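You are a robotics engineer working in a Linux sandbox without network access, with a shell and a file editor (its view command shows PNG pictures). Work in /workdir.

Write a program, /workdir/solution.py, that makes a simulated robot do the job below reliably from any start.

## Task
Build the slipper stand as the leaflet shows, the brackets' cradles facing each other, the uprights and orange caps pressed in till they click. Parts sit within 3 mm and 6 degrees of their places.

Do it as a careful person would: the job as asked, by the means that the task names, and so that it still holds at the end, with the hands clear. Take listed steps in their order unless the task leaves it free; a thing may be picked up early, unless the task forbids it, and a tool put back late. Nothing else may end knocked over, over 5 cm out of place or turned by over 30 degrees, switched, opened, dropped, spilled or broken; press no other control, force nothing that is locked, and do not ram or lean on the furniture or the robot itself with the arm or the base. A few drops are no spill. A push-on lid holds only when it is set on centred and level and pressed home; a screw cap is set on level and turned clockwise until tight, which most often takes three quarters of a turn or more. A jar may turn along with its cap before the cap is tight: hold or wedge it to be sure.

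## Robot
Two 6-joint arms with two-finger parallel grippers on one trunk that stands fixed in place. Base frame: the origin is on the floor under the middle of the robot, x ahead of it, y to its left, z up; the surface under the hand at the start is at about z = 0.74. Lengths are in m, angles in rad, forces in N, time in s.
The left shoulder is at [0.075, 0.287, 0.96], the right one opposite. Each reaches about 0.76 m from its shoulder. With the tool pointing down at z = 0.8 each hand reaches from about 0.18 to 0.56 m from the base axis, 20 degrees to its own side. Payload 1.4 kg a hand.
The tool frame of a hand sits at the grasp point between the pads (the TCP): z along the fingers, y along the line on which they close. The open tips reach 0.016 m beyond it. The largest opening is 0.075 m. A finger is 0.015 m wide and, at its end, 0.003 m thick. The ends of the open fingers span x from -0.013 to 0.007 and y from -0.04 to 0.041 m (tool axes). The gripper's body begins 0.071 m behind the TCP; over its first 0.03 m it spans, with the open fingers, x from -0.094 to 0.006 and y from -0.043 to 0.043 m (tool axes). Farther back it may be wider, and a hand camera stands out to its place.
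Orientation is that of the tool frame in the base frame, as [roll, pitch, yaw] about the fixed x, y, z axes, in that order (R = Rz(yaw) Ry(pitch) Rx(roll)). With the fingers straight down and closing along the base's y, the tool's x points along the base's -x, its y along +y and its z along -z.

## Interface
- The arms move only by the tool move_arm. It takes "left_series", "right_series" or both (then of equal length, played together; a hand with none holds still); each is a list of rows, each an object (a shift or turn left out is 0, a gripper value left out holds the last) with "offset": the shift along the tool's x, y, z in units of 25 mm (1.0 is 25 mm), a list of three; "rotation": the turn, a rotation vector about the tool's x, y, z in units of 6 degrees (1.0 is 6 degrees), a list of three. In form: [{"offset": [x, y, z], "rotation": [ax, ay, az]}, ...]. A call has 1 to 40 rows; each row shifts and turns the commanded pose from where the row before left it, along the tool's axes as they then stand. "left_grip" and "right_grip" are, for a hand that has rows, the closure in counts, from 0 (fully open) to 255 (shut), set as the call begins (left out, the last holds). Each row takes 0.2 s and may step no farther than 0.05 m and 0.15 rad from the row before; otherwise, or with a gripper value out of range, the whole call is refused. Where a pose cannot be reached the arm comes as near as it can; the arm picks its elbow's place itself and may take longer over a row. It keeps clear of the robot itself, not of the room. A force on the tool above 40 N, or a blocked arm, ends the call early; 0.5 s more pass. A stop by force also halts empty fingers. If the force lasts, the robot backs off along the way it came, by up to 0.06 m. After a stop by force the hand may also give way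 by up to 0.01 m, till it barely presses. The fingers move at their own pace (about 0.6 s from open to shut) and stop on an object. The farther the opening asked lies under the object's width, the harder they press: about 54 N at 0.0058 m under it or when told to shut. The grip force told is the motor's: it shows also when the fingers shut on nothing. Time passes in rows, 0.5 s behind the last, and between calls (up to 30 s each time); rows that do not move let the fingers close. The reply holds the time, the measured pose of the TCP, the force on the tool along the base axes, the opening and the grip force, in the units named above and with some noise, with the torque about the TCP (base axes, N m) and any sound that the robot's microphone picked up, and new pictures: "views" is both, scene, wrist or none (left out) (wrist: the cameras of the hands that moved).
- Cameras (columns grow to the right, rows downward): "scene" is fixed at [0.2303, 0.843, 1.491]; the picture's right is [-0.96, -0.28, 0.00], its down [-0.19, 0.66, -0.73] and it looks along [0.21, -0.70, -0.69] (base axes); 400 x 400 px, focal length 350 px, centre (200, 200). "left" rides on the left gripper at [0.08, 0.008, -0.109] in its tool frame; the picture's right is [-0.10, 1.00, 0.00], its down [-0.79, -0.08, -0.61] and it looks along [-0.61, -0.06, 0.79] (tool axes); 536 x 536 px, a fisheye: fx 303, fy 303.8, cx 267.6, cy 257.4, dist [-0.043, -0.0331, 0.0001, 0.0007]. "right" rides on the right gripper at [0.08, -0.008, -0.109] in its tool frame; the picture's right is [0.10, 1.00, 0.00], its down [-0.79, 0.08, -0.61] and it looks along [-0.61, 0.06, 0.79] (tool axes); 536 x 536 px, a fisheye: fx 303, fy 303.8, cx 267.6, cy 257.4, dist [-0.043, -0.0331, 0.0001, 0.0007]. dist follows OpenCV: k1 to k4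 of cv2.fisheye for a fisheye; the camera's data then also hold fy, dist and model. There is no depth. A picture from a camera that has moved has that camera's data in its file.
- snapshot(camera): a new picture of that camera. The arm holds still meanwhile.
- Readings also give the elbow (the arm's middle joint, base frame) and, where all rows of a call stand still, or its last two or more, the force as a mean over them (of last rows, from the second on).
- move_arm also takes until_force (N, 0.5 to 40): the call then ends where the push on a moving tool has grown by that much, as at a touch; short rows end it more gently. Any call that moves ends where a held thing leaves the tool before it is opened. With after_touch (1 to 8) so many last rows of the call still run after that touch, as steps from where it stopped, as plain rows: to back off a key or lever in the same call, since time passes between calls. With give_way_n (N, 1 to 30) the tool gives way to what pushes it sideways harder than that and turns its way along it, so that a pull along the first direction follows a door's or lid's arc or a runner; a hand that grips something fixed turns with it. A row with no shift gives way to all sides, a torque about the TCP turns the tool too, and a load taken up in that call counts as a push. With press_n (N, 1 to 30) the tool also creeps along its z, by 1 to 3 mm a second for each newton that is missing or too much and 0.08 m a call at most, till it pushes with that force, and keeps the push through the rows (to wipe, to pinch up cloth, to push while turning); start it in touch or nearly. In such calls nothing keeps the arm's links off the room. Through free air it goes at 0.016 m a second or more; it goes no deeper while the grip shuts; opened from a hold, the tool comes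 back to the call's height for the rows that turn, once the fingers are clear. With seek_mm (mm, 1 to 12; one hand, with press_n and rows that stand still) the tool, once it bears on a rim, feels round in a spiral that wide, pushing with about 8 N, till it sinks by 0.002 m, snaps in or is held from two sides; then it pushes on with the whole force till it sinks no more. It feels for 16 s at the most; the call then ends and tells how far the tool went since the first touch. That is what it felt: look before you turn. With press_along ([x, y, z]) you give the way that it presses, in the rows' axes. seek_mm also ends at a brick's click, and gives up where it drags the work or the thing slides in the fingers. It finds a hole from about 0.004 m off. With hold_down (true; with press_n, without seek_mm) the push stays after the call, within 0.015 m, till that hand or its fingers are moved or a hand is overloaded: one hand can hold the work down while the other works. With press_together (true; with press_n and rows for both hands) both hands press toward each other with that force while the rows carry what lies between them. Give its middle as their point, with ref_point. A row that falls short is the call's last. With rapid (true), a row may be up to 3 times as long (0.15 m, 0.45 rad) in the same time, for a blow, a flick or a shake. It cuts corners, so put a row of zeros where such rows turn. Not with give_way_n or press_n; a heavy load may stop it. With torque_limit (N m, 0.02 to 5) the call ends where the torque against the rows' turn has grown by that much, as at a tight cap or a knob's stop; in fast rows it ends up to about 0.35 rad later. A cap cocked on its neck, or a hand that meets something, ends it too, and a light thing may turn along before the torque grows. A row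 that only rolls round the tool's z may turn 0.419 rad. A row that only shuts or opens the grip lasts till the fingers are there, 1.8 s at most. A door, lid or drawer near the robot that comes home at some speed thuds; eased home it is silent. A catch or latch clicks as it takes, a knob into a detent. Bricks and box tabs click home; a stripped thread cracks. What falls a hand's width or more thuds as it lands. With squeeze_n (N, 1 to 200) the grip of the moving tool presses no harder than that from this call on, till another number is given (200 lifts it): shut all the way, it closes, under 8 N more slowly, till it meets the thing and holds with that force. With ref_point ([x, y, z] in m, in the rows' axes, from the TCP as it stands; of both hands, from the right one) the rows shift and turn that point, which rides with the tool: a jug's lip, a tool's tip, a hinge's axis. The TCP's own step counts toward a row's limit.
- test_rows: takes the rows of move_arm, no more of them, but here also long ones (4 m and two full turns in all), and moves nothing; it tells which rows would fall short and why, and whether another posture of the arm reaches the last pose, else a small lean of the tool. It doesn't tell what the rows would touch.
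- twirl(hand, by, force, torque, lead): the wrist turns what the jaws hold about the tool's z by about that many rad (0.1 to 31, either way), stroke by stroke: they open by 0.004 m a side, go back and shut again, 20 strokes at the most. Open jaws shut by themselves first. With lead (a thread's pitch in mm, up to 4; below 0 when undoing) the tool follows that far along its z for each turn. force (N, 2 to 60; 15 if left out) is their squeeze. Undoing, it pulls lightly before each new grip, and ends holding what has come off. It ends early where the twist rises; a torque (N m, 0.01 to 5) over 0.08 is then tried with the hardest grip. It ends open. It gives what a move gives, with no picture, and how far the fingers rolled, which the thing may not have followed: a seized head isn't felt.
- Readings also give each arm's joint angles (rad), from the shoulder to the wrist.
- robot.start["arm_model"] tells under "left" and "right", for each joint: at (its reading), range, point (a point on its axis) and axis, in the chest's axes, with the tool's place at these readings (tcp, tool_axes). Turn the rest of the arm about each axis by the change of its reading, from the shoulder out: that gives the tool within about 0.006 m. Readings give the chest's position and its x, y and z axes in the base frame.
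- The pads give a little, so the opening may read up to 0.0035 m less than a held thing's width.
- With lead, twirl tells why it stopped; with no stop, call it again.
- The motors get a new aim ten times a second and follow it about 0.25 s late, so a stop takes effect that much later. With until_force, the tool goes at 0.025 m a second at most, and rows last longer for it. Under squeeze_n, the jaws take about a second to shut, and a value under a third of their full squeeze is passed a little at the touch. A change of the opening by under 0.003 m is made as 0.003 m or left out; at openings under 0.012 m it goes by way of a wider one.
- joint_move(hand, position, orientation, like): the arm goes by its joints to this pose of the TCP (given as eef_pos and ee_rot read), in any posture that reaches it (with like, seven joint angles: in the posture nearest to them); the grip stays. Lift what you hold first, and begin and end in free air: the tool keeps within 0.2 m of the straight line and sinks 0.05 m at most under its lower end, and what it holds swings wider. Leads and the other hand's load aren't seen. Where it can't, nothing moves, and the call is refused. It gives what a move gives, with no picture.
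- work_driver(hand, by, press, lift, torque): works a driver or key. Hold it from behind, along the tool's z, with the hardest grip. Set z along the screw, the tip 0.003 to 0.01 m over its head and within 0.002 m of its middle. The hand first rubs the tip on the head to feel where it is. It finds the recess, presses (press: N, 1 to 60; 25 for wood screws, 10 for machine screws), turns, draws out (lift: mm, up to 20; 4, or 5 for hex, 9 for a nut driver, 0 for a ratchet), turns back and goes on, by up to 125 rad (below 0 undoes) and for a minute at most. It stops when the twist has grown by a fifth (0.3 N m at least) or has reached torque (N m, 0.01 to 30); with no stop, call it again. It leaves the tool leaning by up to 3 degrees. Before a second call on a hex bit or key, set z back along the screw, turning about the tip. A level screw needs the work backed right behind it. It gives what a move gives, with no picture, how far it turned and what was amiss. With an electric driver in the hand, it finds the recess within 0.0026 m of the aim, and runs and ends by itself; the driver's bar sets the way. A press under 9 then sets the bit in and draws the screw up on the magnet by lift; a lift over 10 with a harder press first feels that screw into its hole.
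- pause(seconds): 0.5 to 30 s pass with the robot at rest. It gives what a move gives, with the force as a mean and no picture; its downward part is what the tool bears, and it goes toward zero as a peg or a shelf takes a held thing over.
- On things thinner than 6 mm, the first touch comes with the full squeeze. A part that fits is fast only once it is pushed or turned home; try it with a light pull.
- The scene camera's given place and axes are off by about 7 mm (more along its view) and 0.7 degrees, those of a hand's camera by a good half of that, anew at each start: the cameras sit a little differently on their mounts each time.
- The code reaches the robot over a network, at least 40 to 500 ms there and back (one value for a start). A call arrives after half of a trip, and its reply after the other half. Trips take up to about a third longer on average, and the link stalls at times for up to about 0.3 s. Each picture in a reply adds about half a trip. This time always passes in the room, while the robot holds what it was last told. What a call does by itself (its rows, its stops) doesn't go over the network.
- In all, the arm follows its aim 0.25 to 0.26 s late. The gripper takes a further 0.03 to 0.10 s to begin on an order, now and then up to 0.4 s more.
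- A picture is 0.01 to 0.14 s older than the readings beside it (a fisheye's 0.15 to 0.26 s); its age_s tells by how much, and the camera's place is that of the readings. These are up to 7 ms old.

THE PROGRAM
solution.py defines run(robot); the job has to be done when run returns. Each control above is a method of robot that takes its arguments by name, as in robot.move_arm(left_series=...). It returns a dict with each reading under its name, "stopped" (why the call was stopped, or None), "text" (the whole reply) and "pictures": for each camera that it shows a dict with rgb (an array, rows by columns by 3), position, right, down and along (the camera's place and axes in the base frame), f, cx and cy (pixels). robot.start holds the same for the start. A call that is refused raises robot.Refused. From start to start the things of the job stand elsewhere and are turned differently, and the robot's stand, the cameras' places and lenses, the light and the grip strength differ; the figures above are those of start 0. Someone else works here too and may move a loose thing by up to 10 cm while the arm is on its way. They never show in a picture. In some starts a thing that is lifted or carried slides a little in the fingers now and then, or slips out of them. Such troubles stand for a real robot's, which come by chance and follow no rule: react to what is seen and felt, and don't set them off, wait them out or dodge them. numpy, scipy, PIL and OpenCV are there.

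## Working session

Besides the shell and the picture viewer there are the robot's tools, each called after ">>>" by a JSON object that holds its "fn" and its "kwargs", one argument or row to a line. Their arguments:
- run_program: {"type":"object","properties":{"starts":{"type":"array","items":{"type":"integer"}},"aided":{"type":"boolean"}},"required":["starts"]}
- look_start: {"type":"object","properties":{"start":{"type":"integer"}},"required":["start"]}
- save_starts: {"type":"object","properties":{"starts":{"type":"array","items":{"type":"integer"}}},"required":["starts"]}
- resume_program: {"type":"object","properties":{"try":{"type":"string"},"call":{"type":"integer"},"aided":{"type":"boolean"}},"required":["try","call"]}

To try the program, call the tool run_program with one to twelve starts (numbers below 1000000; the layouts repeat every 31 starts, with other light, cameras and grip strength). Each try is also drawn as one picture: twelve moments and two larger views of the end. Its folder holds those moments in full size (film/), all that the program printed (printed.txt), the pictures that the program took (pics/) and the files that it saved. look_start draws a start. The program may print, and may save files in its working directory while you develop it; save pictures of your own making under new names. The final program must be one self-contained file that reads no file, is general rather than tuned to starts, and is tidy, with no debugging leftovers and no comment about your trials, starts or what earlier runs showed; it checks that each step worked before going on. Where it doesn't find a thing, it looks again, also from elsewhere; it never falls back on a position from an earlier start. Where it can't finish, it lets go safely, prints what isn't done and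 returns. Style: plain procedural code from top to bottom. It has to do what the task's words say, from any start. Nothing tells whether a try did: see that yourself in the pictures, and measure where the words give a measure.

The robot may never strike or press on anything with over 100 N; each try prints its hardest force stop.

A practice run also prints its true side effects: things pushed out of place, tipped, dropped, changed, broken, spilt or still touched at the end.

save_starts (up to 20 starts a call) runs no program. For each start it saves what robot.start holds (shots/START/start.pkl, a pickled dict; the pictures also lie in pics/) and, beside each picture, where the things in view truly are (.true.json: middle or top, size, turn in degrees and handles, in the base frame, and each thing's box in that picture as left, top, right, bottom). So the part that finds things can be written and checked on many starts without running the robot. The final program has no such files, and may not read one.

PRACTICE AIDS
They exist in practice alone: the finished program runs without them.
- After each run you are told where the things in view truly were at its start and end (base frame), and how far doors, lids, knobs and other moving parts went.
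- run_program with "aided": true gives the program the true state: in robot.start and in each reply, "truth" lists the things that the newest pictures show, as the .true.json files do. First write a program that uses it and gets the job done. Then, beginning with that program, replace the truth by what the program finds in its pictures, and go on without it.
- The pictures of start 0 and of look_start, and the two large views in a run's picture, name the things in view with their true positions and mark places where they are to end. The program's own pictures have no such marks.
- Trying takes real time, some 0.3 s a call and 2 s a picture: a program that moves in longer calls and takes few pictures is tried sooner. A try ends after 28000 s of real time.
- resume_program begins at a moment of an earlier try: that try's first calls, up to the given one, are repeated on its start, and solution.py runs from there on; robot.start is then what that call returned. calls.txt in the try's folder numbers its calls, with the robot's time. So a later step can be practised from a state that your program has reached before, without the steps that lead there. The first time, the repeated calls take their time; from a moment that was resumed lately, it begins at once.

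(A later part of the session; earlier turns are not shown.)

>>> {"fn": "run_program", "kwargs": {
  "starts": [0,2,8,9,11,12,14,15,22,24,26,30]
}}

```text
start 0: the program ran to its end; ended at 75 s after 23 calls; force stops 0; side effects: none; picture: runs/009_start0/film.png
truly, at the start (base frame, m): side bracket middle [0.618, -0.089, 0.752], turned 5.0 degrees; side bracket middle [0.455, -0.114, 0.772], turned 90.0 degrees; shelf rod middle [0.42, 0.381, 0.768], turned 0.0 degrees; shelf rod middle [0.42, 0.436, 0.768], turned 0.0 degrees; shelf rod middle [0.42, 0.491, 0.768], turned 0.0 degrees; shelf rod middle [0.42, 0.546, 0.768], turned 0.0 degrees; upright tube middle [0.455, -0.185, 0.827], turned -90.0 degrees; upright tube middle [0.455, -0.245, 0.827], turned -90.0 degrees; upright tube middle [0.535, -0.185, 0.827], turned -90.0 degrees; upright tube middle [0.535, -0.245, 0.827], turned -90.0 degrees; corner cap middle [0.396, -0.195, 0.764], turned 113.0 degrees; corner cap middle [0.343, -0.085, 0.764], turned 58.0 degrees; corner cap middle [0.336, -0.179, 0.764], turned 24.0 degrees; corner cap middle [0.277, -0.136, 0.764], turned -152.0 degrees; slipper stand bottom middle [0.45, 0.16, 0.775], turned -90.0 degrees; slipper stand board middle [0.42, 0.16, 0.755], turned -90.0 degrees
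truly, at the end (base frame, m): side bracket middle [0.618, -0.089, 0.752], turned 5.0 degrees; side bracket middle [0.455, -0.114, 0.772], turned 90.0 degrees; shelf rod middle [0.42, 0.381, 0.768], turned 0.0 degrees; shelf rod middle [0.42, 0.436, 0.768], turned 0.0 degrees; shelf rod middle [0.42, 0.491, 0.768], turned 0.0 degrees; shelf rod middle [0.42, 0.546, 0.768], turned 0.0 degrees; upright tube middle [0.455, -0.185, 0.827], turned -90.0 degrees; upright tube middle [0.455, -0.245, 0.827], turned -90.0 degrees; upright tube middle [0.535, -0.185, 0.827], turned -90.0 degrees; upright tube middle [0.535, -0.245, 0.827], turned -90.0 degrees; corner cap middle [0.277, -0.136, 0.764], turned -152.0 degrees; slipper stand bottom middle [0.45, 0.16, 0.775], turned -90.0 degrees; slipper stand board middle [0.42, 0.16, 0.755], turned -90.0 degrees; slipper stand leaflet middle [0.731, 0.176, 0.873], turned -90.0 degrees
[0 0s] board [425.  155.  752.    0.    0.   -0.9] 0.8364521
[1 7s] parked True
[2 12s] parked True
[3 12s] board [425.  155.  752.    0.    0.   -0.9] 0.8204738
[4 20s] travel 0.5 True [-0.7  0.6  3.   0.1 -0.1 -0.2]
[5 20s] look left True 365/378 jump [ 4.5 -8.1  2.5] stand [ 0.3  0.1 -0. ]
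[5 20s] mount [-0.8  1.3  3.2  0.7  0.6  1.5]
[6 25s] travel 0.4 True [-2.2 -0.7 -0.1 -0.2  0.4  0.4]
[7 25s] look left True 214/240 jump [ 3.2 -3.3 -1.5] stand [-0.2 -1.2  0.1]
[7 25s] mount [-1.1  1.4  3.3  1.   1.7  0.8]
[8 30s] travel 0.1 True [ 1.4  0.3  2.3 -0.1 -0.5  0.2]
[9 30s] look left True 320/360 jump [-0.5  1.  -0.9] stand [ 0.  -0.3  0.1]
[9 30s] mount [-1.2  1.2  3.2 -0.9  3.   1.1]
[10 34s] travel 0.5 True [ 0.7 -0.7 -0.4  0.2  0.2 -0. ]
[11 34s] look left True 341/373 jump [-1.2 -1.  -1. ] stand [ 0.2  0.6 -0.2]
[11 34s] mount [-1.2  1.2  3.2 -1.   2.8  1. ]
[14 52s] travel 0.7 True [ 5.2  1.8  1.3  0.6 -0.6 -0.4]
[15 52s] look right True 373/448 jump [ 1.3 -9.2 -1. ] stand [0.3 0.6 0. ]
[15 52s] mount [-2.4 -0.4 -2.4  1.4 -4.1 -2.7]
[16 61s] travel 0.2 True [-0.4 -0.8  3.   0.1 -0.3  0.1]
[17 61s] look right True 241/336 jump [-1.4  0.3 -1.3] stand [0.3 0.8 0.1]
[17 61s] mount [-2.6 -0.3 -2.3  2.2 -3.1 -3.5]
[18 66s] travel 0.6 True [ 1.5  1.1 -0.5  0.  -0.5  0.2]
[19 66s] look right True 275/319 jump [-0.7  1.6  1.8] stand [ 0.1 -0.2 -0.1]
[19 66s] mount [-2.8 -0.3 -2.4  2.1 -2.  -3.9]
[20 70s] travel 0.2 True [0.8 1.7 4.3 0.6 0.  0. ]
[21 70s] look right True 281/406 jump [ 4.6 -0.9  0.5] stand [-0.4  0.1 -0.1]
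[21 70s] mount [-2.6 -0.4 -2.4  0.8 -2.9 -4.1]
[22 75s] travel 1.1 True [-1.7 -2.4 -7.  -0.7  0.7 -0.2]
[23 75s] look right True 242/373 jump [-2.4  0.6 -2.4] stand [ 0.7 -0.9 -0.1]
[23 75s] mount [-2.6 -0.4 -2.4  1.5 -3.3 -4.1]
[23 75s] errors [  0.8  -3.8   0.4   4.6  -4.5  -9.1 -11.5   1.3  -8.6 -16.1 -21.2 -36.1  -1.2   1.2   3.2  -1.    2.8   1.    0.    0.    0.   -0.    0.   -0. ] lag [ -6.5 -16.6 -26.2 -21.7 -16.5 -16.2   6.   24.6  16.7  23.4  16.   13.2]
[23 75s] errors [ 12.6  -2.1   0.8 -10.1  -8.8   1.9  -9.3   8.9   7.9  41.1   9.1 -14.1  -2.6  -0.4  -2.4   1.5  -3.3  -4.1   1.9   2.1   1.9   2.3   0.5  -3. ] lag [ -9.4 -23.1 -18.9 -14.7 -20.5 -17.8   5.3  28.5  12.1  16.1  20.3  14.5]

start 2: the program ran to its end; ended at 72 s after 22 calls; force stops 0; side effects: none; picture: runs/009_start2/film.png
truly, at the start (base frame, m): side bracket middle [0.238, -0.239, 0.768], turned 8.0 degrees; side bracket middle [0.455, -0.164, 0.772], turned 90.0 degrees; shelf rod middle [0.42, 0.331, 0.768], turned 0.0 degrees; shelf rod middle [0.42, 0.386, 0.768], turned 0.0 degrees; shelf rod middle [0.42, 0.441, 0.768], turned 0.0 degrees; shelf rod middle [0.42, 0.496, 0.768], turned 0.0 degrees; upright tube middle [0.455, -0.235, 0.827], turned -90.0 degrees; upright tube middle [0.455, -0.295, 0.827], turned -90.0 degrees; upright tube middle [0.535, -0.235, 0.827], turned -90.0 degrees; upright tube middle [0.535, -0.295, 0.827], turned -90.0 degrees; corner cap middle [0.343, -0.121, 0.764], turned -32.0 degrees; corner cap middle [0.383, -0.208, 0.764], turned -115.0 degrees; corner cap middle [0.398, -0.285, 0.764], turned 45.0 degrees; corner cap middle [0.328, -0.262, 0.764], turned 35.0 degrees; slipper stand bottom middle [0.45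, 0.11, 0.775], turned -90.0 degrees; slipper stand board middle [0.42, 0.11, 0.755], turned -90.0 degrees
truly, at the end (base frame, m): side bracket middle [0.238, -0.239, 0.768], turned 8.0 degrees; side bracket middle [0.455, -0.164, 0.772], turned 90.0 degrees; shelf rod middle [0.42, 0.331, 0.768], turned 0.0 degrees; shelf rod middle [0.42, 0.386, 0.768], turned 0.0 degrees; shelf rod middle [0.42, 0.441, 0.768], turned 0.0 degrees; shelf rod middle [0.42, 0.496, 0.768], turned 0.0 degrees; upright tube middle [0.455, -0.235, 0.827], turned -90.0 degrees; upright tube middle [0.455, -0.295, 0.827], turned -90.0 degrees; upright tube middle [0.535, -0.235, 0.827], turned -90.0 degrees; upright tube middle [0.535, -0.295, 0.827], turned -90.0 degrees; corner cap middle [0.343, -0.121, 0.764], turned -32.0 degrees; corner cap middle [0.383, -0.208, 0.764], turned -115.0 degrees; corner cap middle [0.398, -0.285, 0.764], turned 45.0 degrees; corner cap middle [0.328, -0.262, 0.764], turned 35.0 degrees; slipper stand bottom middle [0.45, 0.11, 0.775], turned -90.0 degrees; slipper stand board middle [0.42, 0.11, 0.755], turned -90.0 degrees
[0 0s] board [425. 120. 752.   0.   0.   0.] 0.72777665
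[1 4s] parked True
[2 9s] parked True
[3 9s] board [400.  130.  752.    0.    0.    1.7] 0.8512006
[4 16s] travel 0.5 True [-0.2 -0.6  2.6  0.3 -0.3 -0.3]
[5 16s] look left True 361/413 jump [-16.8  19.3   0.4] stand [ 0.8 -0.4 -0. ]
[5 16s] mount [-0.3 -0.1 -0.2  0.4 -0.4 -0. ]
[6 22s] travel 0.2 True [-1.4 -0.3 -0.9 -0.5  0.8  0. ]
[7 22s] look left True 244/285 jump [-3.3  5.6 -0.6] stand [ 0.1 -0.4 -0. ]
[7 22s] mount [ 2.9 -2.3 -0.1  2.2  3.9  0.1]
[8 27s] travel 0.1 True [ 1.4 -0.9  1.8  0.2 -0.2 -0.1]
[9 27s] look left True 262/314 jump [1.9 1.5 0.4] stand [-0.2 -1.5  0.2]
[9 27s] mount [ 2.8 -2.6 -0.  -0.9  4.4  0.4]
[10 31s] travel 0.4 True [ 0.4  2.7 -1.   0.3  0.2 -0.2]
[11 31s] look left True 314/345 jump [ 0.  -0.  -0.9] stand [-0.3  0.3 -0.2]
[11 31s] mount [ 2.8 -2.5 -0.   0.5  4.7  0.5]
[13 46s] travel 0.6 True [ 0.8  0.1  1.6 -0.4  0.1  0.1]
[14 46s] look right True 308/397 jump [-18.8  17.4  -0.6] stand [-0.3  1.2  0.1]
[14 46s] mount [ 1.4 -1.3 -0.7  1.   1.  -1. ]
[15 51s] travel 0.3 True [ 2.4  0.4  2.7  0.  -0.9 -0. ]
[16 51s] look right True 266/458 jump [ 5.7  3.2 -0.1] stand [ 0.3  0.4 -0.1]
[16 51s] mount [ 1.3 -1.4 -0.5  0.8  0.7 -2.3]
[17 57s] travel 0.6 True [ 1.1  0.5  0.5 -0.  -0.2  0.4]
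[18 57s] look right True 237/326 jump [-0.9 -0.8 -2. ] stand [0.1 0.8 0. ]
[18 57s] mount [ 1.3 -1.3 -0.5  1.3  0.4 -2.7]
[19 64s] travel 0.2 True [-0.3 -0.1 -0.5  0.   0.3 -0.5]
[20 64s] look right True 358/488 jump [-0.8 -0.  -0.8] stand [ 0.7 -0.3 -0.2]
[20 64s] mount [ 1.3 -1.4 -0.5  1.   0.3 -3.2]
[21 72s] travel 0.8 True [ 0.1  0.3 -2.9 -0.2  0.3  0.3]
[22 72s] look right True 273/368 jump [-1.1 -0.8 -3.2] stand [-0.2  0.6  0.2]
[22 72s] mount [ 1.4 -1.4 -0.5  1.1 -0.2 -3.3]
[22 72s] errors [-17.9  14.3   1.6   7.1   5.4   5.9   8.4   4.7   4.4  16.  -11.4  13.4   2.8  -2.5  -0.    0.5   4.7   0.5   0.    0.   -0.   -0.   -0.   -0. ] lag [ -9.  -19.3 -22.2 -21.8 -20.3 -11.4  12.   27.3  15.2  23.2  22.   13.2]
[22 72s] errors [ -7.1   9.4  -3.3  -2.3 -16.1   5.1  19.   -0.2  -9.9  12.  -19.1  33.    1.4  -1.4  -0.5   1.1  -0.2  -3.3  -0.8   2.6   1.   -1.6  -1.5   4.4] lag [ -8.3 -24.  -30.9 -21.1 -17.1 -14.8   6.9  33.   14.2  22.   18.3  13.3]

start 8: the program ran to its end; ended at 64 s after 22 calls; force stops 0; side effects: none; picture: runs/009_start8/film.png
truly, at the start (base frame, m): side bracket middle [0.405, -0.105, 0.772], turned -90.0 degrees; side bracket middle [0.405, -0.164, 0.772], turned 90.0 degrees; shelf rod middle [0.37, 0.331, 0.768], turned 0.0 degrees; shelf rod middle [0.37, 0.386, 0.768], turned 0.0 degrees; shelf rod middle [0.37, 0.441, 0.768], turned 0.0 degrees; shelf rod middle [0.37, 0.496, 0.768], turned 0.0 degrees; upright tube middle [0.405, -0.235, 0.827], turned -90.0 degrees; upright tube middle [0.405, -0.295, 0.827], turned -90.0 degrees; upright tube middle [0.485, -0.235, 0.827], turned -90.0 degrees; upright tube middle [0.485, -0.295, 0.827], turned -90.0 degrees; corner cap middle [0.31, -0.224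, 0.764], turned -127.0 degrees; corner cap middle [0.357, -0.223, 0.764], turned -47.0 degrees; corner cap middle [0.326, -0.309, 0.764], turned 1.0 degrees; corner cap middle [0.26, -0.264, 0.764], turned -15.0 degrees; slipper stand bottom middle [0.4, 0.11, 0.775], turned -90.0 degrees; slipper stand board middle [0.37, 0.11, 0.755], turned -90.0 degrees
truly, at the end (base frame, m): side bracket middle [0.405, -0.105, 0.772], turned -90.0 degrees; side bracket middle [0.405, -0.164, 0.772], turned 90.0 degrees; shelf rod middle [0.37, 0.331, 0.768], turned 0.0 degrees; shelf rod middle [0.37, 0.386, 0.768], turned 0.0 degrees; shelf rod middle [0.37, 0.441, 0.768], turned 0.0 degrees; shelf rod middle [0.37, 0.496, 0.768], turned 0.0 degrees; upright tube middle [0.405, -0.235, 0.827], turned -90.0 degrees; upright tube middle [0.405, -0.295, 0.827], turned -90.0 degrees; upright tube middle [0.485, -0.235, 0.827], turned -90.0 degrees; corner cap middle [0.31, -0.224, 0.764], turned -127.0 degrees; corner cap middle [0.357, -0.223, 0.764], turned -47.0 degrees; corner cap middle [0.326, -0.309, 0.764], turned 1.0 degrees; corner cap middle [0.26, -0.264, 0.764], turned -15.0 degrees; slipper stand bottom middle [0.4, 0.11, 0.775], turned -90.0 degrees; slipper stand board middle [0.37, 0.11, 0.755], turned -90.0 degrees; slipper stand leaflet middle [0.685, 0.114, 0.873], turned -94.0 degrees
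[0 0s] board [370. 105. 752.   0.   0.   0.] 0.79652
[1 8s] parked True
[2 12s] parked True
[3 12s] board [370.  105.  752.    0.    0.    0.9] 0.7319379
[4 17s] travel 0.5 True [ 2.5  0.4  1.3 -0.2 -0.8 -0.1]
[5 17s] look left True 385/487 jump [-1.7 -3.5  0.8] stand [ 0.  -0.5  0. ]
[5 17s] mount [ 0.1 -1.1  0.4 -0.1  1.1  3.6]
[6 22s] travel 0.2 True [ 1.   0.7  3.1  0.3 -0.1 -0.2]
[7 22s] look left True 272/345 jump [-2.  -4.   0.3] stand [-0.1 -0.3 -0.1]
[7 22s] mount [ 0.2 -1.5  0.5 -4.   1.2  4.9]
[8 25s] travel 0.0 True [ 0.8 -1.7  2.6 -0.3 -0.2  0.4]
[9 25s] look left True 215/305 jump [ 2.3  1.3 -2.4] stand [ 0.6 -0.6  0.2]
[9 25s] mount [ 0.2 -1.4  0.4 -3.4  1.   4.8]
[10 30s] travel 0.3 True [ 1.5  0.2 -3.3 -0.1  0.1 -0.1]
[11 30s] look left True 321/368 jump [-0.2 -0.3 -0.7] stand [-1.2  0.3 -0.2]
[11 30s] mount [ 0.2 -1.4  0.4 -3.3  1.1  4.8]
[13 44s] travel 0.6 True [ 0.1  0.7  1.2  0.4  0.3 -0.2]
[14 44s] look right True 388/466 jump [ 7.8 -9.7  1.1] stand [1.  1.5 0.1]
[14 44s] mount [ 0.8  3.2  3.4 -3.6  3.3  4.9]
[15 50s] travel 0.3 True [-2.3 -1.7  1.6 -0.3  0.3 -0. ]
[16 50s] look right True 304/456 jump [-0.1  0.9  0.8] stand [-0.3  0.2  0. ]
[16 50s] mount [ 0.9  3.   3.4 -5.9  2.6  5.3]
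[17 57s] travel 0.5 True [ 1.  -0.1  1.1 -0.1 -0.1  0. ]
[18 57s] look right True 258/298 jump [-1.9 -0.4 -2.1] stand [0.3 0.2 0.1]
[18 57s] mount [ 1.   3.2  3.2 -4.6  2.6  6. ]
[19 60s] travel 0.2 True [-0.8 -1.4 -1.5 -0.1  0.2 -0.1]
[20 60s] look right True 318/400 jump [ 2.2 -0.8  0.3] stand [ 0.8  0.5 -0.2]
[20 60s] mount [ 1.   3.1  3.2 -5.5  2.   6. ]
[21 64s] travel 0.4 True [ 1.1  0.1 -1.2 -0.2  0.1  0.3]
[22 64s] look right True 298/368 jump [-1.5  2.4 -2.5] stand [ 0.2 -1.1 -0. ]
[22 64s] mount [ 1.1  3.2  3.2 -5.5  1.5  6.1]
[22 64s] errors [ 13.6  -8.6   1.4  -0.7 -15.3   3.5   4.    2.8   5.4  43.2   6.6  49.1   0.2  -1.4   0.4  -3.3   1.1   4.8   0.    0.   -0.   -0.    0.   -0. ] lag [ -5.  -23.  -21.2 -16.3 -17.4 -17.2   7.5  24.5  17.6  16.1  19.1  18.3]
[22 64s] errors [ -2.8  -8.8   6.5  -2.7 -15.3   5.5   3.7  16.6  -2.5 -40.1  -2.   16.4   1.1   3.2   3.2  -5.5   1.5   6.1   2.2   2.2  -0.2  -4.   -2.9  -1.1] lag [ -6.5 -22.4 -23.7 -22.3 -21.1 -15.2   5.4  29.5  16.3  24.   20.6  12. ]

start 9: the program ran to its end; ended at 67 s after 22 calls; force stops 0; side effects: none; picture: runs/009_start9/film.png
truly, at the start (base frame, m): side bracket middle [0.405, -0.106, 0.772], turned -90.0 degrees; side bracket middle [0.405, -0.164, 0.772], turned 90.0 degrees; shelf rod middle [0.37, 0.331, 0.768], turned 0.0 degrees; shelf rod middle [0.37, 0.386, 0.768], turned 0.0 degrees; shelf rod middle [0.37, 0.441, 0.768], turned 0.0 degrees; shelf rod middle [0.37, 0.496, 0.768], turned 0.0 degrees; upright tube middle [0.405, -0.235, 0.827], turned -90.0 degrees; upright tube middle [0.405, -0.295, 0.827], turned -90.0 degrees; upright tube middle [0.485, -0.235, 0.827], turned -90.0 degrees; upright tube middle [0.485, -0.295, 0.827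], turned -90.0 degrees; corner cap middle [0.32, -0.22, 0.764], turned 146.0 degrees; corner cap middle [0.339, -0.321, 0.764], turned 102.0 degrees; corner cap middle [0.446, -0.202, 0.764], turned 92.0 degrees; corner cap middle [0.232, -0.143, 0.764], turned 21.0 degrees; slipper stand bottom middle [0.4, 0.11, 0.775], turned -90.0 degrees; slipper stand board middle [0.37, 0.11, 0.755], turned -90.0 degrees
truly, at the end (base frame, m): side bracket middle [0.405, -0.106, 0.772], turned -90.0 degrees; side bracket middle [0.405, -0.164, 0.772], turned 90.0 degrees; shelf rod middle [0.37, 0.331, 0.768], turned 0.0 degrees; shelf rod middle [0.37, 0.386, 0.768], turned 0.0 degrees; shelf rod middle [0.37, 0.441, 0.768], turned 0.0 degrees; shelf rod middle [0.37, 0.496, 0.768], turned 0.0 degrees; upright tube middle [0.405, -0.235, 0.827], turned -90.0 degrees; upright tube middle [0.405, -0.295, 0.827], turned -90.0 degrees; upright tube middle [0.485, -0.235, 0.827], turned -90.0 degrees; corner cap middle [0.32, -0.22, 0.764], turned 146.0 degrees; corner cap middle [0.339, -0.321, 0.764], turned 102.0 degrees; corner cap middle [0.446, -0.202, 0.764], turned 92.0 degrees; corner cap middle [0.232, -0.143, 0.764], turned 21.0 degrees; slipper stand bottom middle [0.4, 0.11, 0.775], turned -90.0 degrees; slipper stand board middle [0.37, 0.11, 0.755], turned -90.0 degrees; slipper stand leaflet middle [0.683, 0.136, 0.873], turned -83.0 degrees
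[0 0s] board [380.  130.  752.    0.    0.    4.3] 0.6831944
[1 8s] parked True
[2 12s] parked True
[3 12s] board [375.  130.  752.    0.    0.    3.4] 0.73883855
[4 17s] travel 0.4 True [ 0.8  0.7  1.7  0.5 -0.5 -0.5]
[5 17s] look left True 272/468 jump [-5.  10.  13.5] stand [0.7 0.6 0.6]
[5 17s] mount [ 2.5  0.9 -2.8  1.6  4.8  1.1]
[6 21s] travel 0.2 True [-0.2  0.6 -0.4  0.4  0.2 -0.2]
[7 21s] look left False 119/324 jump [-0. -0. -0.] stand [0. 0. 0.]
[7 21s] mount [ 2.4  1.1 -3.   2.8  5.8  0.8]
[8 26s] travel 0.0 True [ 1.9 -0.9  3.3 -0.3 -0.7  0.9]
[9 26s] look left True 177/314 jump [-2.1  9.8 -4.4] stand [-0.1 -1.4  1.1]
[9 26s] mount [ 2.4  1.1 -3.   2.2  5.8  0.6]
[10 32s] travel 0.3 True [-1.6  0.4 -4.  -0.1  0.6  0.4]
[11 32s] look left True 165/293 jump [-3.8  6.8  2.6] stand [ 2.3 -1.  -1. ]
[11 32s] mount [  1.7  -0.5  -2.8 -12.2  10.7   1.7]
[13 46s] travel 0.6 True [-9.5 -1.   1.1 -0.4  2.2 -0. ]
[14 46s] look right True 412/449 jump [24.9  9.3 -7.6] stand [-2.   1.7 -0.7]
[14 46s] mount [ 0.4 -0.8  7.1  2.2 -1.1 -2.1]
[15 54s] travel 0.1 True [-0.8  0.4  2.5  0.  -0.2  0.5]
[16 54s] look right True 267/400 jump [ 1.2 -0.6 -4.5] stand [-0.3  1.3 -0.1]
[16 54s] mount [ 0.7 -1.1  7.2  0.3 -3.2 -2.5]
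[17 58s] travel 0.4 True [ 2.9  0.1 -0.3  0.1 -0.5 -0.1]
[18 58s] look right True 268/388 jump [ 0.5 -0.4  2.8] stand [ 0.6 -0.6  0. ]
[18 58s] mount [ 0.6 -1.   7.3  2.  -2.2 -2.1]
[19 63s] travel 0.1 True [-4.5 -5.7 -3.8 -1.5  0.9 -0.4]
[20 63s] look right True 300/386 jump [ 3.2 -2.   0.9] stand [ 0.5  0.8 -0.3]
[20 63s] mount [ 0.7 -1.1  7.3  0.9 -3.1 -2.3]
[21 66s] travel 0.3 True [-2.  -1.6  0.8 -0.4  0.3  0. ]
[22 66s] look right True 264/379 jump [-3.3  1.8 -1.3] stand [ 0.5 -2.2  0.1]
[22 66s] mount [ 0.5 -1.   7.3  1.3 -2.1 -2.1]
[22 66s] errors [  7.5  20.1  -7.   70.3   7.3  14.1  32.9 -13.7   1.5  41.1  39.1   0.4   1.7  -0.5  -2.8 -12.2  10.7   1.7   0.   -0.    0.    0.1  -0.1   0.1] lag [ -7.4 -20.  -16.7 -24.4 -21.6 -19.    4.8  24.3  19.3  19.5  21.2  14.3]
[22 66s] errors [ 38.2  10.9   1.8   4.8   2.5  37.2   5.   12.4   0.2 103.5 -21.2   7.4   0.5  -1.    7.3   1.3  -2.1  -2.1   2.7   1.2   1.1   2.1  -3.2  -0.5] lag [ -7.8 -27.7 -10.2 -20.4 -14.4 -15.4   9.1  24.9  20.4  20.   16.4  16.2]

start 11: the program ran to its end; ended at 86 s after 24 calls; force stops 0; side effects: none; picture: runs/009_start11/film.png
truly, at the start (base frame, m): side bracket middle [0.505, -0.055, 0.772], turned -90.0 degrees; side bracket middle [0.505, -0.114, 0.772], turned 90.0 degrees; shelf rod middle [0.47, 0.381, 0.768], turned 0.0 degrees; shelf rod middle [0.47, 0.436, 0.768], turned 0.0 degrees; shelf rod middle [0.47, 0.491, 0.768], turned 0.0 degrees; shelf rod middle [0.47, 0.546, 0.768], turned 0.0 degrees; upright tube middle [0.505, -0.185, 0.827], turned -90.0 degrees; upright tube middle [0.505, -0.245, 0.827], turned -90.0 degrees; upright tube middle [0.585, -0.185, 0.827], turned -90.0 degrees; upright tube middle [0.585, -0.245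, 0.827], turned -90.0 degrees; corner cap middle [0.356, -0.166, 0.764], turned 125.0 degrees; corner cap middle [0.345, -0.125, 0.768], turned -90.0 degrees; corner cap middle [0.457, -0.251, 0.764], turned -98.0 degrees; corner cap middle [0.381, -0.241, 0.764], turned -176.0 degrees; slipper stand bottom middle [0.5, 0.16, 0.775], turned -90.0 degrees; slipper stand board middle [0.47, 0.16, 0.755], turned -90.0 degrees
truly, at the end (base frame, m): side bracket middle [0.505, -0.055, 0.772], turned -90.0 degrees; side bracket middle [0.505, -0.114, 0.772], turned 90.0 degrees; shelf rod middle [0.47, 0.381, 0.768], turned 0.0 degrees; shelf rod middle [0.47, 0.436, 0.768], turned 0.0 degrees; shelf rod middle [0.47, 0.491, 0.768], turned 0.0 degrees; shelf rod middle [0.47, 0.546, 0.768], turned 0.0 degrees; upright tube middle [0.505, -0.185, 0.827], turned -90.0 degrees; upright tube middle [0.505, -0.245, 0.827], turned -90.0 degrees; upright tube middle [0.585, -0.185, 0.827], turned -90.0 degrees; upright tube middle [0.585, -0.245, 0.827], turned -90.0 degrees; corner cap middle [0.356, -0.166, 0.764], turned 125.0 degrees; corner cap middle [0.345, -0.125, 0.768], turned -90.0 degrees; corner cap middle [0.457, -0.251, 0.764], turned -98.0 degrees; corner cap middle [0.381, -0.241, 0.764], turned -176.0 degrees; slipper stand bottom middle [0.5, 0.16, 0.775], turned -90.0 degrees; slipper stand board middle [0.47, 0.16, 0.755], turned -90.0 degrees
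[0 0s] board [460. 175. 752.   0.   0.   0.] 0.6905693
[1 7s] parked True
[2 12s] parked True
[3 12s] board [460. 175. 752.   0.   0.   0.] 0.70775044
[4 20s] travel 0.6 True [ 8.1  0.4  2.8  0.4 -2.5 -0. ]
[5 20s] look left True 322/359 jump [-12.2  14.3   2.2] stand [ 1.1 -0.4 -0. ]
[5 20s] mount [-0.4 -0.1  0.  -0.3  1.  -0.1]
[6 24s] travel 0.5 True [ 0.3 -0.5 -0.1  0.3  0.1 -0.1]
[7 24s] look left True 209/209 jump [-2.4 -0.4 -2.6] stand [-0.  -0.4  0. ]
[7 24s] mount [ 0.7  0.   0.1  2.2  2.7 -0.5]
[8 28s] travel 0.2 True [ 2.2 -1.9  5.3 -0.5 -0.6  0.1]
[9 28s] look left True 290/337 jump [-2.6  1.4 -0. ] stand [-0.2 -0.3  0.2]
[9 28s] mount [ 0.6  0.2  0.   3.4  3.3 -0.5]
[11 39s] travel 0.8 True [-1.3 -0.7 -3.9 -0.2  0.5  0.2]
[12 39s] look left True 296/336 jump [-0.9 -0.9 -2.6] stand [-0.3  0.5  0. ]
[12 39s] mount [ 0.7  0.1  0.1  2.   2.7 -1.8]
[14 56s] travel 0.9 True [ 3.3  3.2  1.2  0.3 -0.6 -0.3]
[15 56s] look right True 336/429 jump [-10.8  12.8   5.1] stand [ 0.4  0.6 -0.2]
[15 56s] mount [-1.7 -2.  -4.2  0.5  1.   4.2]
[17 67s] travel 0.4 True [-0.1  0.2  4.3  0.1 -0.2  0.3]
[18 67s] look right True 323/471 jump [-4.1  4.1  2.1] stand [ 0.2  1.  -0. ]
[18 67s] mount [-2.1 -2.3 -4.  -1.5  4.   3. ]
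[19 76s] travel 1.5 True [ 0.1  2.5 -2.   0.2  0.2 -0. ]
[20 76s] look right True 226/283 jump [-0.7  4.2  0.7] stand [ 0.2 -1.   0. ]
[20 76s] mount [-2.4 -2.2 -4.2 -1.1  5.8  3.1]
[21 80s] travel 0.4 True [-0.1  0.7  1.6  0.3 -0.2  0.2]
[22 80s] look right True 385/469 jump [1.2 0.6 0.3] stand [-0.5 -0.  -0.1]
[22 80s] mount [-2.6 -2.2 -4.2 -1.7  6.8  2.6]
[23 86s] travel 1.8 True [-0.9 -1.1 -5.5 -0.5  0.5  0.3]
[24 86s] look right True 178/302 jump [-0.6  0.9  0.2] stand [ 0.1 -0.7  0.1]
[24 86s] mount [-2.7 -2.1 -4.2 -1.   7.7  2.2]
[24 86s] errors [-24.1  11.2   4.4 -17.8 -15.1   2.3   5.9   0.7  -1.8 -59.6  -0.1 -43.    0.7   0.1   0.1   2.    2.7  -1.8  -0.    0.    0.   -0.   -0.    0. ] lag [ -7.  -25.8 -15.  -20.2 -16.8 -16.1   7.8  24.3  18.   21.4  19.4  15.7]
[24 86s] errors [-15.8   3.5  -4.4 -17.    7.6  -6.   10.4   1.9  -9.5 -29.7 -12.9  -2.5  -2.7  -2.1  -4.2  -1.    7.7   2.2   0.7  -0.2   0.    0.6  -0.2   0.3] lag [ -7.3 -23.8 -28.1 -16.1 -18.1 -17.2  10.   33.8  14.   16.1  15.6  18. ]

start 12: the program ran to its end; ended at 81 s after 24 calls; force stops 0; side effects: none; picture: runs/009_start12/film.png
truly, at the start (base frame, m): side bracket middle [0.305, -0.229, 0.77], turned -13.0 degrees; side bracket middle [0.41, -0.314, 0.77], turned -7.0 degrees; shelf rod middle [0.47, 0.281, 0.768], turned 0.0 degrees; shelf rod middle [0.47, 0.336, 0.768], turned 0.0 degrees; shelf rod middle [0.47, 0.391, 0.768], turned 0.0 degrees; shelf rod middle [0.47, 0.446, 0.768], turned 0.0 degrees; upright tube middle [0.505, -0.285, 0.827], turned -90.0 degrees; upright tube middle [0.505, -0.345, 0.827], turned -90.0 degrees; upright tube middle [0.585, -0.285, 0.827], turned -90.0 degrees; upright tube middle [0.585, -0.345, 0.827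], turned -90.0 degrees; corner cap middle [0.478, -0.212, 0.764], turned 62.0 degrees; corner cap middle [0.344, -0.366, 0.764], turned -33.0 degrees; corner cap middle [0.542, -0.255, 0.764], turned 103.0 degrees; corner cap middle [0.583, -0.211, 0.764], turned 145.0 degrees; slipper stand bottom middle [0.5, 0.06, 0.775], turned -90.0 degrees; slipper stand board middle [0.47, 0.06, 0.755], turned -90.0 degrees
truly, at the end (base frame, m): side bracket middle [0.305, -0.229, 0.77], turned -13.0 degrees; side bracket middle [0.41, -0.314, 0.77], turned -7.0 degrees; shelf rod middle [0.47, 0.281, 0.768], turned 0.0 degrees; shelf rod middle [0.47, 0.336, 0.768], turned 0.0 degrees; shelf rod middle [0.47, 0.391, 0.768], turned 0.0 degrees; shelf rod middle [0.47, 0.446, 0.768], turned 0.0 degrees; upright tube middle [0.505, -0.285, 0.827], turned -90.0 degrees; upright tube middle [0.505, -0.345, 0.827], turned -90.0 degrees; upright tube middle [0.585, -0.285, 0.827], turned -90.0 degrees; upright tube middle [0.585, -0.345, 0.827], turned -90.0 degrees; corner cap middle [0.478, -0.212, 0.764], turned 62.0 degrees; corner cap middle [0.344, -0.366, 0.764], turned -33.0 degrees; corner cap middle [0.542, -0.255, 0.764], turned 103.0 degrees; corner cap middle [0.583, -0.211, 0.764], turned 145.0 degrees; slipper stand bottom middle [0.5, 0.06, 0.775], turned -90.0 degrees; slipper stand board middle [0.47, 0.06, 0.755], turned -90.0 degrees
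[0 0s] board [470.   45.  752.    0.    0.    2.6] 0.65362215
[1 4s] parked True
[2 8s] parked True
[3 8s] board [470.   55.  752.    0.    0.    2.6] 0.6841259
[4 16s] travel 0.6 True [-1.4  2.   0.9  0.7  0.4 -0.2]
[5 16s] look left True 398/409 jump [-5.9 -1.7  4.2] stand [ 0.8 -0.2 -0. ]
[5 16s] mount [ 0.1  0.2 -0.1  0.3  0.3 -2. ]
[7 29s] travel 0.3 True [-1.4 -2.1  0.4 -0.7  0.5  0.3]
[8 29s] look left True 157/162 jump [ 0.2 -1.7 -5.1] stand [0. 0. 0.]
[8 29s] mount [-2.1  1.6  0.  -0.1 -2.2 -1.9]
[9 39s] travel 0.1 True [ 1.2  0.1 -0.7  0.4  0.  -0.5]
[10 39s] look left True 273/305 jump [ 0.4  0.7 -0.2] stand [ 0.1 -0.3  0. ]
[10 39s] mount [-2.1  1.6 -0.  -0.5 -1.7 -1.8]
[11 43s] travel 0.7 True [-0.2  0.1 -1.1  0.3 -0.1 -0.5]
[12 43s] look left True 363/400 jump [-1.4 -1.4 -0.9] stand [ 0.1  0.9 -0. ]
[12 43s] mount [-2.2  1.6  0.  -0.4 -1.4 -2. ]
[15 61s] travel 0.7 True [ 1.9 -1.8 -0.7 -0.6 -0.3 -0. ]
[16 61s] look right True 370/442 jump [ 8.2 -5.6  4.2] stand [-0.6  0.1 -0.1]
[16 61s] mount [ 1.4  2.1 -1.2 -1.9  3.9  0.7]
[17 65s] travel 0.3 True [-1.6  0.7  4.6  0.3 -0.6  0.3]
[18 65s] look right True 259/437 jump [ 3.3  2.1 -0.3] stand [-0.1 -0.   0.1]
[18 65s] mount [ 1.7  2.3 -1.5 -1.8  2.3  1.9]
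[19 72s] travel 0.7 True [-1.6 -0.3 -0.2 -0.4  0.3  0.2]
[20 72s] look right True 244/292 jump [-0.8  0.6 -1.6] stand [0.1 0.3 0. ]
[20 72s] mount [ 1.9  2.4 -1.7 -2.4  0.9  2.2]
[21 76s] travel 0.2 True [ 0.1  0.9  0.9  0.3 -0.  -0.4]
[22 76s] look right True 278/382 jump [ 0.1 -2.1 -0.8] stand [ 0.3  0.7 -0.1]
[22 76s] mount [ 1.9  2.3 -1.8 -2.7  1.   2.4]
[23 81s] travel 0.8 True [-0.2 -0.4 -1.3 -0.   0.3 -0.1]
[24 81s] look right True 285/369 jump [-1.3  3.  -2.5] stand [ 0.1 -1.   0.1]
[24 81s] mount [ 2.   2.4 -1.9 -2.9  0.2  2.5]
[24 81s] errors [  2.3 -13.1   2.    0.1   1.9  23.1  14.6   3.    0.8  22.8 -21.2 -53.3  -2.2   1.6   0.   -0.4  -1.4  -2.   -0.    0.    0.    0.    0.    0. ] lag [ -7.6 -19.3 -14.2 -19.5 -22.  -17.    8.1  27.5  15.   17.2  17.7  18.7]
[24 81s] errors [ 10.   -8.    1.1   2.1 -11.5  28.1  14.    1.9  -2.4  12.6  -1.8 -36.5   2.    2.4  -1.9  -2.9   0.2   2.5   2.3   2.2  -0.2  -4.   -4.8  -1. ] lag [ -8.6 -31.9 -21.3 -21.  -16.9 -14.3   7.4  28.2  15.8  24.3  17.5  11.8]

start 14: the program ran to its end; ended at 92 s after 25 calls; force stops 0; side effects: none; picture: runs/009_start14/film.png
truly, at the start (base frame, m): side bracket middle [0.555, -0.206, 0.772], turned -90.0 degrees; side bracket middle [0.631, -0.268, 0.77], turned 104.0 degrees; shelf rod middle [0.52, 0.231, 0.768], turned 0.0 degrees; shelf rod middle [0.52, 0.286, 0.768], turned 0.0 degrees; shelf rod middle [0.52, 0.341, 0.768], turned 0.0 degrees; shelf rod middle [0.52, 0.396, 0.768], turned 0.0 degrees; upright tube middle [0.555, -0.335, 0.827], turned -90.0 degrees; upright tube middle [0.555, -0.395, 0.827], turned -90.0 degrees; upright tube middle [0.635, -0.335, 0.827], turned -90.0 degrees; upright tube middle [0.635, -0.395, 0.827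], turned -90.0 degrees; corner cap middle [0.458, -0.375, 0.764], turned 164.0 degrees; corner cap middle [0.457, -0.32, 0.764], turned 29.0 degrees; corner cap middle [0.405, -0.362, 0.764], turned -11.0 degrees; corner cap middle [0.453, -0.506, 0.751], turned -82.0 degrees
truly, at the end (base frame, m): side bracket middle [0.555, -0.206, 0.772], turned -90.0 degrees; side bracket middle [0.631, -0.268, 0.77], turned 104.0 degrees; shelf rod middle [0.52, 0.231, 0.768], turned 0.0 degrees; shelf rod middle [0.52, 0.286, 0.768], turned 0.0 degrees; shelf rod middle [0.52, 0.341, 0.768], turned 0.0 degrees; shelf rod middle [0.52, 0.396, 0.768], turned 0.0 degrees; upright tube middle [0.555, -0.335, 0.827], turned -90.0 degrees; upright tube middle [0.555, -0.395, 0.827], turned -90.0 degrees; upright tube middle [0.635, -0.335, 0.827], turned -90.0 degrees; upright tube middle [0.635, -0.395, 0.827], turned -90.0 degrees; corner cap middle [0.458, -0.375, 0.764], turned 164.0 degrees; corner cap middle [0.457, -0.32, 0.764], turned 29.0 degrees; corner cap middle [0.405, -0.362, 0.764], turned -11.0 degrees; corner cap middle [0.453, -0.506, 0.751], turned -82.0 degrees; slipper stand bottom middle [0.55, 0.01, 0.775], turned -90.0 degrees; slipper stand board middle [0.52, 0.01, 0.755], turned -90.0 degrees
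[0 0s] board [500. -35. 752.   0.   0.   0.] 0.6605623
[1 4s] parked True
[2 8s] parked True
[3 8s] board [500.  -35.  752.    0.    0.    0.9] 0.5826136
[4 17s] travel 0.7 True [ 3.8  0.1  0.5  0.1 -0.8  0.2]
[5 17s] look left True 292/344 jump [-17.5 -42.4   6.8] stand [ 1.   0.2 -0. ]
[5 17s] mount [-2.2 -0.3 -4.1  0.4 -2.3  0.4]
[6 22s] travel 0.5 True [-0.5 -3.2  0.3 -0.2  0.2 -0.4]
[7 22s] look left True 161/170 jump [-3.8 -3.2 -1.8] stand [0. 0. 0.]
[7 22s] mount [-2.2 -0.2 -4.2  0.8 -2.4  0.8]
[9 35s] travel 0.3 True [-0.3  0.7  0.2 -0.   0.2 -0.2]
[10 35s] look left True 257/315 jump [-0.5 -2.1  0.9] stand [ 0.   0.4 -0.3]
[10 35s] mount [-2.2 -0.4 -4.2 -0.8 -2.4  1. ]
[12 49s] travel 1.5 True [-1.9 -1.8 -2.8 -0.2  0.3 -0.2]
[13 49s] look left True 242/366 jump [-2.8 -1.6 -3.9] stand [-0.3  1.4  0.3]
[13 49s] mount [-2.1 -0.2 -4.2  0.1 -2.6  0.8]
[16 70s] travel 0.7 True [ 2.5  0.9  1.3  0.2 -0.6  0.4]
[17 70s] look right True 432/519 jump [-20.7 -43.6  -2.1] stand [0.4 0.1 0.1]
[17 70s] mount [ 0.7 -0.4 -0.3 -0.3  0.2 -0.7]
[18 75s] travel 0.5 True [ 0.1  0.4  3.6 -0.2 -0.3 -0.1]
[19 75s] look right True 288/395 jump [ 1.5 -0.   2.5] stand [ 0.5 -1.1 -0. ]
[19 75s] mount [ 3.   2.1  3.4 -3.3  1.8 -2.6]
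[20 80s] travel 1.1 True [-0.5  0.4 -2.2 -0.3  0.5  0.2]
[21 80s] look right True 243/270 jump [-0.6 -1.6 -1.4] stand [-0.2 -0.  -0.1]
[21 80s] mount [ 3.1  2.   3.5 -3.5  1.4 -3.6]
[22 85s] travel 0.3 True [ 0.1 -0.6 -1.3  0.1  0.2 -0.3]
[23 85s] look right True 312/390 jump [ 1.1 -2.2 -0.6] stand [ 0.   1.2 -0. ]
[23 85s] mount [ 3.1  1.9  3.4 -4.6  0.8 -3.7]
[24 91s] travel 1.7 True [-1.2 -2.2 -2.8 -0.2  0.3 -0.3]
[25 91s] look right True 235/309 jump [-1.4  3.1 -1.3] stand [ 0.8 -1.3 -0.1]
[25 91s] mount [ 3.1  1.9  3.4 -4.8  0.8 -3.7]
[25 91s] errors [ -9.  -38.2   7.5  -3.2  -9.   26.8  -7.4   7.   10.8   0.6  14.5   1.9  -2.1  -0.2  -4.2   0.1  -2.6   0.8  -0.    0.    0.   -0.   -0.    0. ] lag [ -6.6 -19.8 -15.3 -22.6 -15.3 -14.2   6.2  24.5  17.8  21.8  17.   16.4]
[25 91s] errors [-14.8 -39.7   3.3   3.6 -12.8   9.4 -14.4   3.2   0.7  10.  -17.5  -0.7   3.1   1.9   3.4  -4.8   0.8  -3.7   1.9   1.    1.3   1.9  -1.3  -1.3] lag [ -5.9 -24.3 -14.2 -17.7 -17.3 -14.9   5.4  26.4  14.4  16.5  19.8  17.6]

start 15: the program ran to its end; ended at 76 s after 23 calls; force stops 0; side effects: none; picture: runs/009_start15/film.png
truly, at the start (base frame, m): side bracket middle [0.475, -0.466, 0.752], turned -87.0 degrees; side bracket middle [0.405, -0.264, 0.772], turned 90.0 degrees; shelf rod middle [0.37, 0.231, 0.768], turned 0.0 degrees; shelf rod middle [0.37, 0.286, 0.768], turned 0.0 degrees; shelf rod middle [0.37, 0.341, 0.768], turned 0.0 degrees; shelf rod middle [0.37, 0.396, 0.768], turned 0.0 degrees; upright tube middle [0.405, -0.335, 0.827], turned -90.0 degrees; upright tube middle [0.405, -0.395, 0.827], turned -90.0 degrees; upright tube middle [0.485, -0.335, 0.827], turned -90.0 degrees; upright tube middle [0.485, -0.395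, 0.827], turned -90.0 degrees; corner cap middle [0.321, -0.36, 0.764], turned 79.0 degrees; corner cap middle [0.245, -0.275, 0.768], turned -90.0 degrees; corner cap middle [0.256, -0.362, 0.764], turned -79.0 degrees; corner cap middle [0.332, -0.407, 0.764], turned 106.0 degrees; slipper stand bottom middle [0.4, 0.01, 0.775], turned -90.0 degrees; slipper stand board middle [0.37, 0.01, 0.755], turned -90.0 degrees
truly, at the end (base frame, m): side bracket middle [0.475, -0.466, 0.752], turned -87.0 degrees; side bracket middle [0.405, -0.264, 0.772], turned 90.0 degrees; shelf rod middle [0.37, 0.231, 0.768], turned 0.0 degrees; shelf rod middle [0.37, 0.286, 0.768], turned 0.0 degrees; shelf rod middle [0.37, 0.341, 0.768], turned 0.0 degrees; shelf rod middle [0.37, 0.396, 0.768], turned 0.0 degrees; upright tube middle [0.405, -0.335, 0.827], turned -90.0 degrees; upright tube middle [0.405, -0.395, 0.827], turned -90.0 degrees; upright tube middle [0.485, -0.335, 0.827], turned -90.0 degrees; upright tube middle [0.485, -0.395, 0.827], turned -90.0 degrees; corner cap middle [0.321, -0.36, 0.764], turned 79.0 degrees; corner cap middle [0.245, -0.275, 0.768], turned -90.0 degrees; corner cap middle [0.256, -0.362, 0.764], turned -79.0 degrees; corner cap middle [0.332, -0.407, 0.764], turned 106.0 degrees; slipper stand bottom middle [0.4, 0.01, 0.775], turned -90.0 degrees; slipper stand board middle [0.37, 0.01, 0.755], turned -90.0 degrees
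[0 0s] board [390.  -75.  752.    0.   -0.   -2.6] 0.3539908
[1 5s] parked True
[2 10s] parked True
[3 10s] board [375.   40.  752.    0.    0.    1.7] 0.74782515
[4 18s] travel 0.5 True [ 1.4  0.1  2.1 -0.6 -0.5 -0.1]
[5 18s] look left True 386/415 jump [-3.9 35.1  3.9] stand [ 0.2 -0.4 -0. ]
[5 18s] mount [-0.3 -0.4 -0.6  0.2  0.8 -1.4]
[7 29s] travel 0.2 True [ 0.5 -0.2 -0.2 -0.3  0.3  0.4]
[8 29s] look left True 180/186 jump [ 4.4 -5.   2.9] stand [-0.3 -0.4 -0. ]
[8 29s] mount [-3.5 -2.1 -3.2  1.6 -1.2  0.6]
[9 36s] travel 0.1 True [-1.5  0.8 -1.7  0.2  0.2 -0.1]
[10 36s] look left True 297/359 jump [-1.8  1.2 -1.9] stand [ 0.3 -0.3 -0.1]
[10 36s] mount [-3.8 -2.1 -3.6  0.8  1.4  1. ]
[11 41s] travel 0.4 True [ 0.5 -0.3 -0.7  0.   0.   0.1]
[12 41s] look left True 300/331 jump [-0.1 -1.8 -0.9] stand [0.1 1.5 0.2]
[12 41s] mount [-3.9 -2.2 -3.8 -0.9  1.5  0.5]
[14 55s] travel 0.5 True [ 2.5 -0.2  3.   0.2 -0.5 -0.1]
[15 55s] look right True 388/429 jump [ 9.3 29.7 -3.4] stand [ 0.1  0.1 -0. ]
[15 55s] mount [-1.1  0.1 -3.8 -1.6 -1.4 -0.1]
[16 62s] travel 0.2 True [ 0.8  1.3  1.1  0.2 -0.2  0.4]
[17 62s] look right True 290/409 jump [ 2.6  1.  -1.9] stand [-0.4  0.5 -0. ]
[17 62s] mount [-0.7 -0.1 -3.8 -3.9 -4.5  0.2]
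[18 67s] travel 0.4 True [ 2.2  0.6  1.6  0.2 -0.7 -0. ]
[19 67s] look right True 261/328 jump [ 2.2 -1.4  5.7] stand [ 0.4 -0.3  0.1]
[19 67s] mount [-0.9 -0.  -4.  -3.4 -2.9  0.7]
[20 72s] travel 0.0 True [-0.2 -1.2 -1.1 -0.2  0.  -0.3]
[21 72s] look right True 320/384 jump [2.6 0.3 1.8] stand [-0.1  0.1 -0.2]
[21 72s] mount [-0.7 -0.1 -4.  -3.9 -4.1  0.6]
[22 76s] travel 0.2 True [ 1.3 -0.9 -0.   0.  -0.2  0.2]
[23 76s] look right True 288/376 jump [-0.4  2.4 -1.3] stand [ 0.  -1.8  0.1]
[23 76s] mount [-0.8 -0.  -4.  -3.5 -3.9  0.7]
[23 76s] errors [  0.1  25.    1.5   1.7  -9.2  11.4  24.6  -3.6   2.1  -6.9   4.7 -71.2  -3.9  -2.2  -3.8  -0.9   1.5   0.5  -0.    0.    0.    0.   -0.    0. ] lag [ -5.1 -19.9 -18.9 -20.4 -17.9 -13.2   4.7  23.   17.1  21.5  19.2  11.7]
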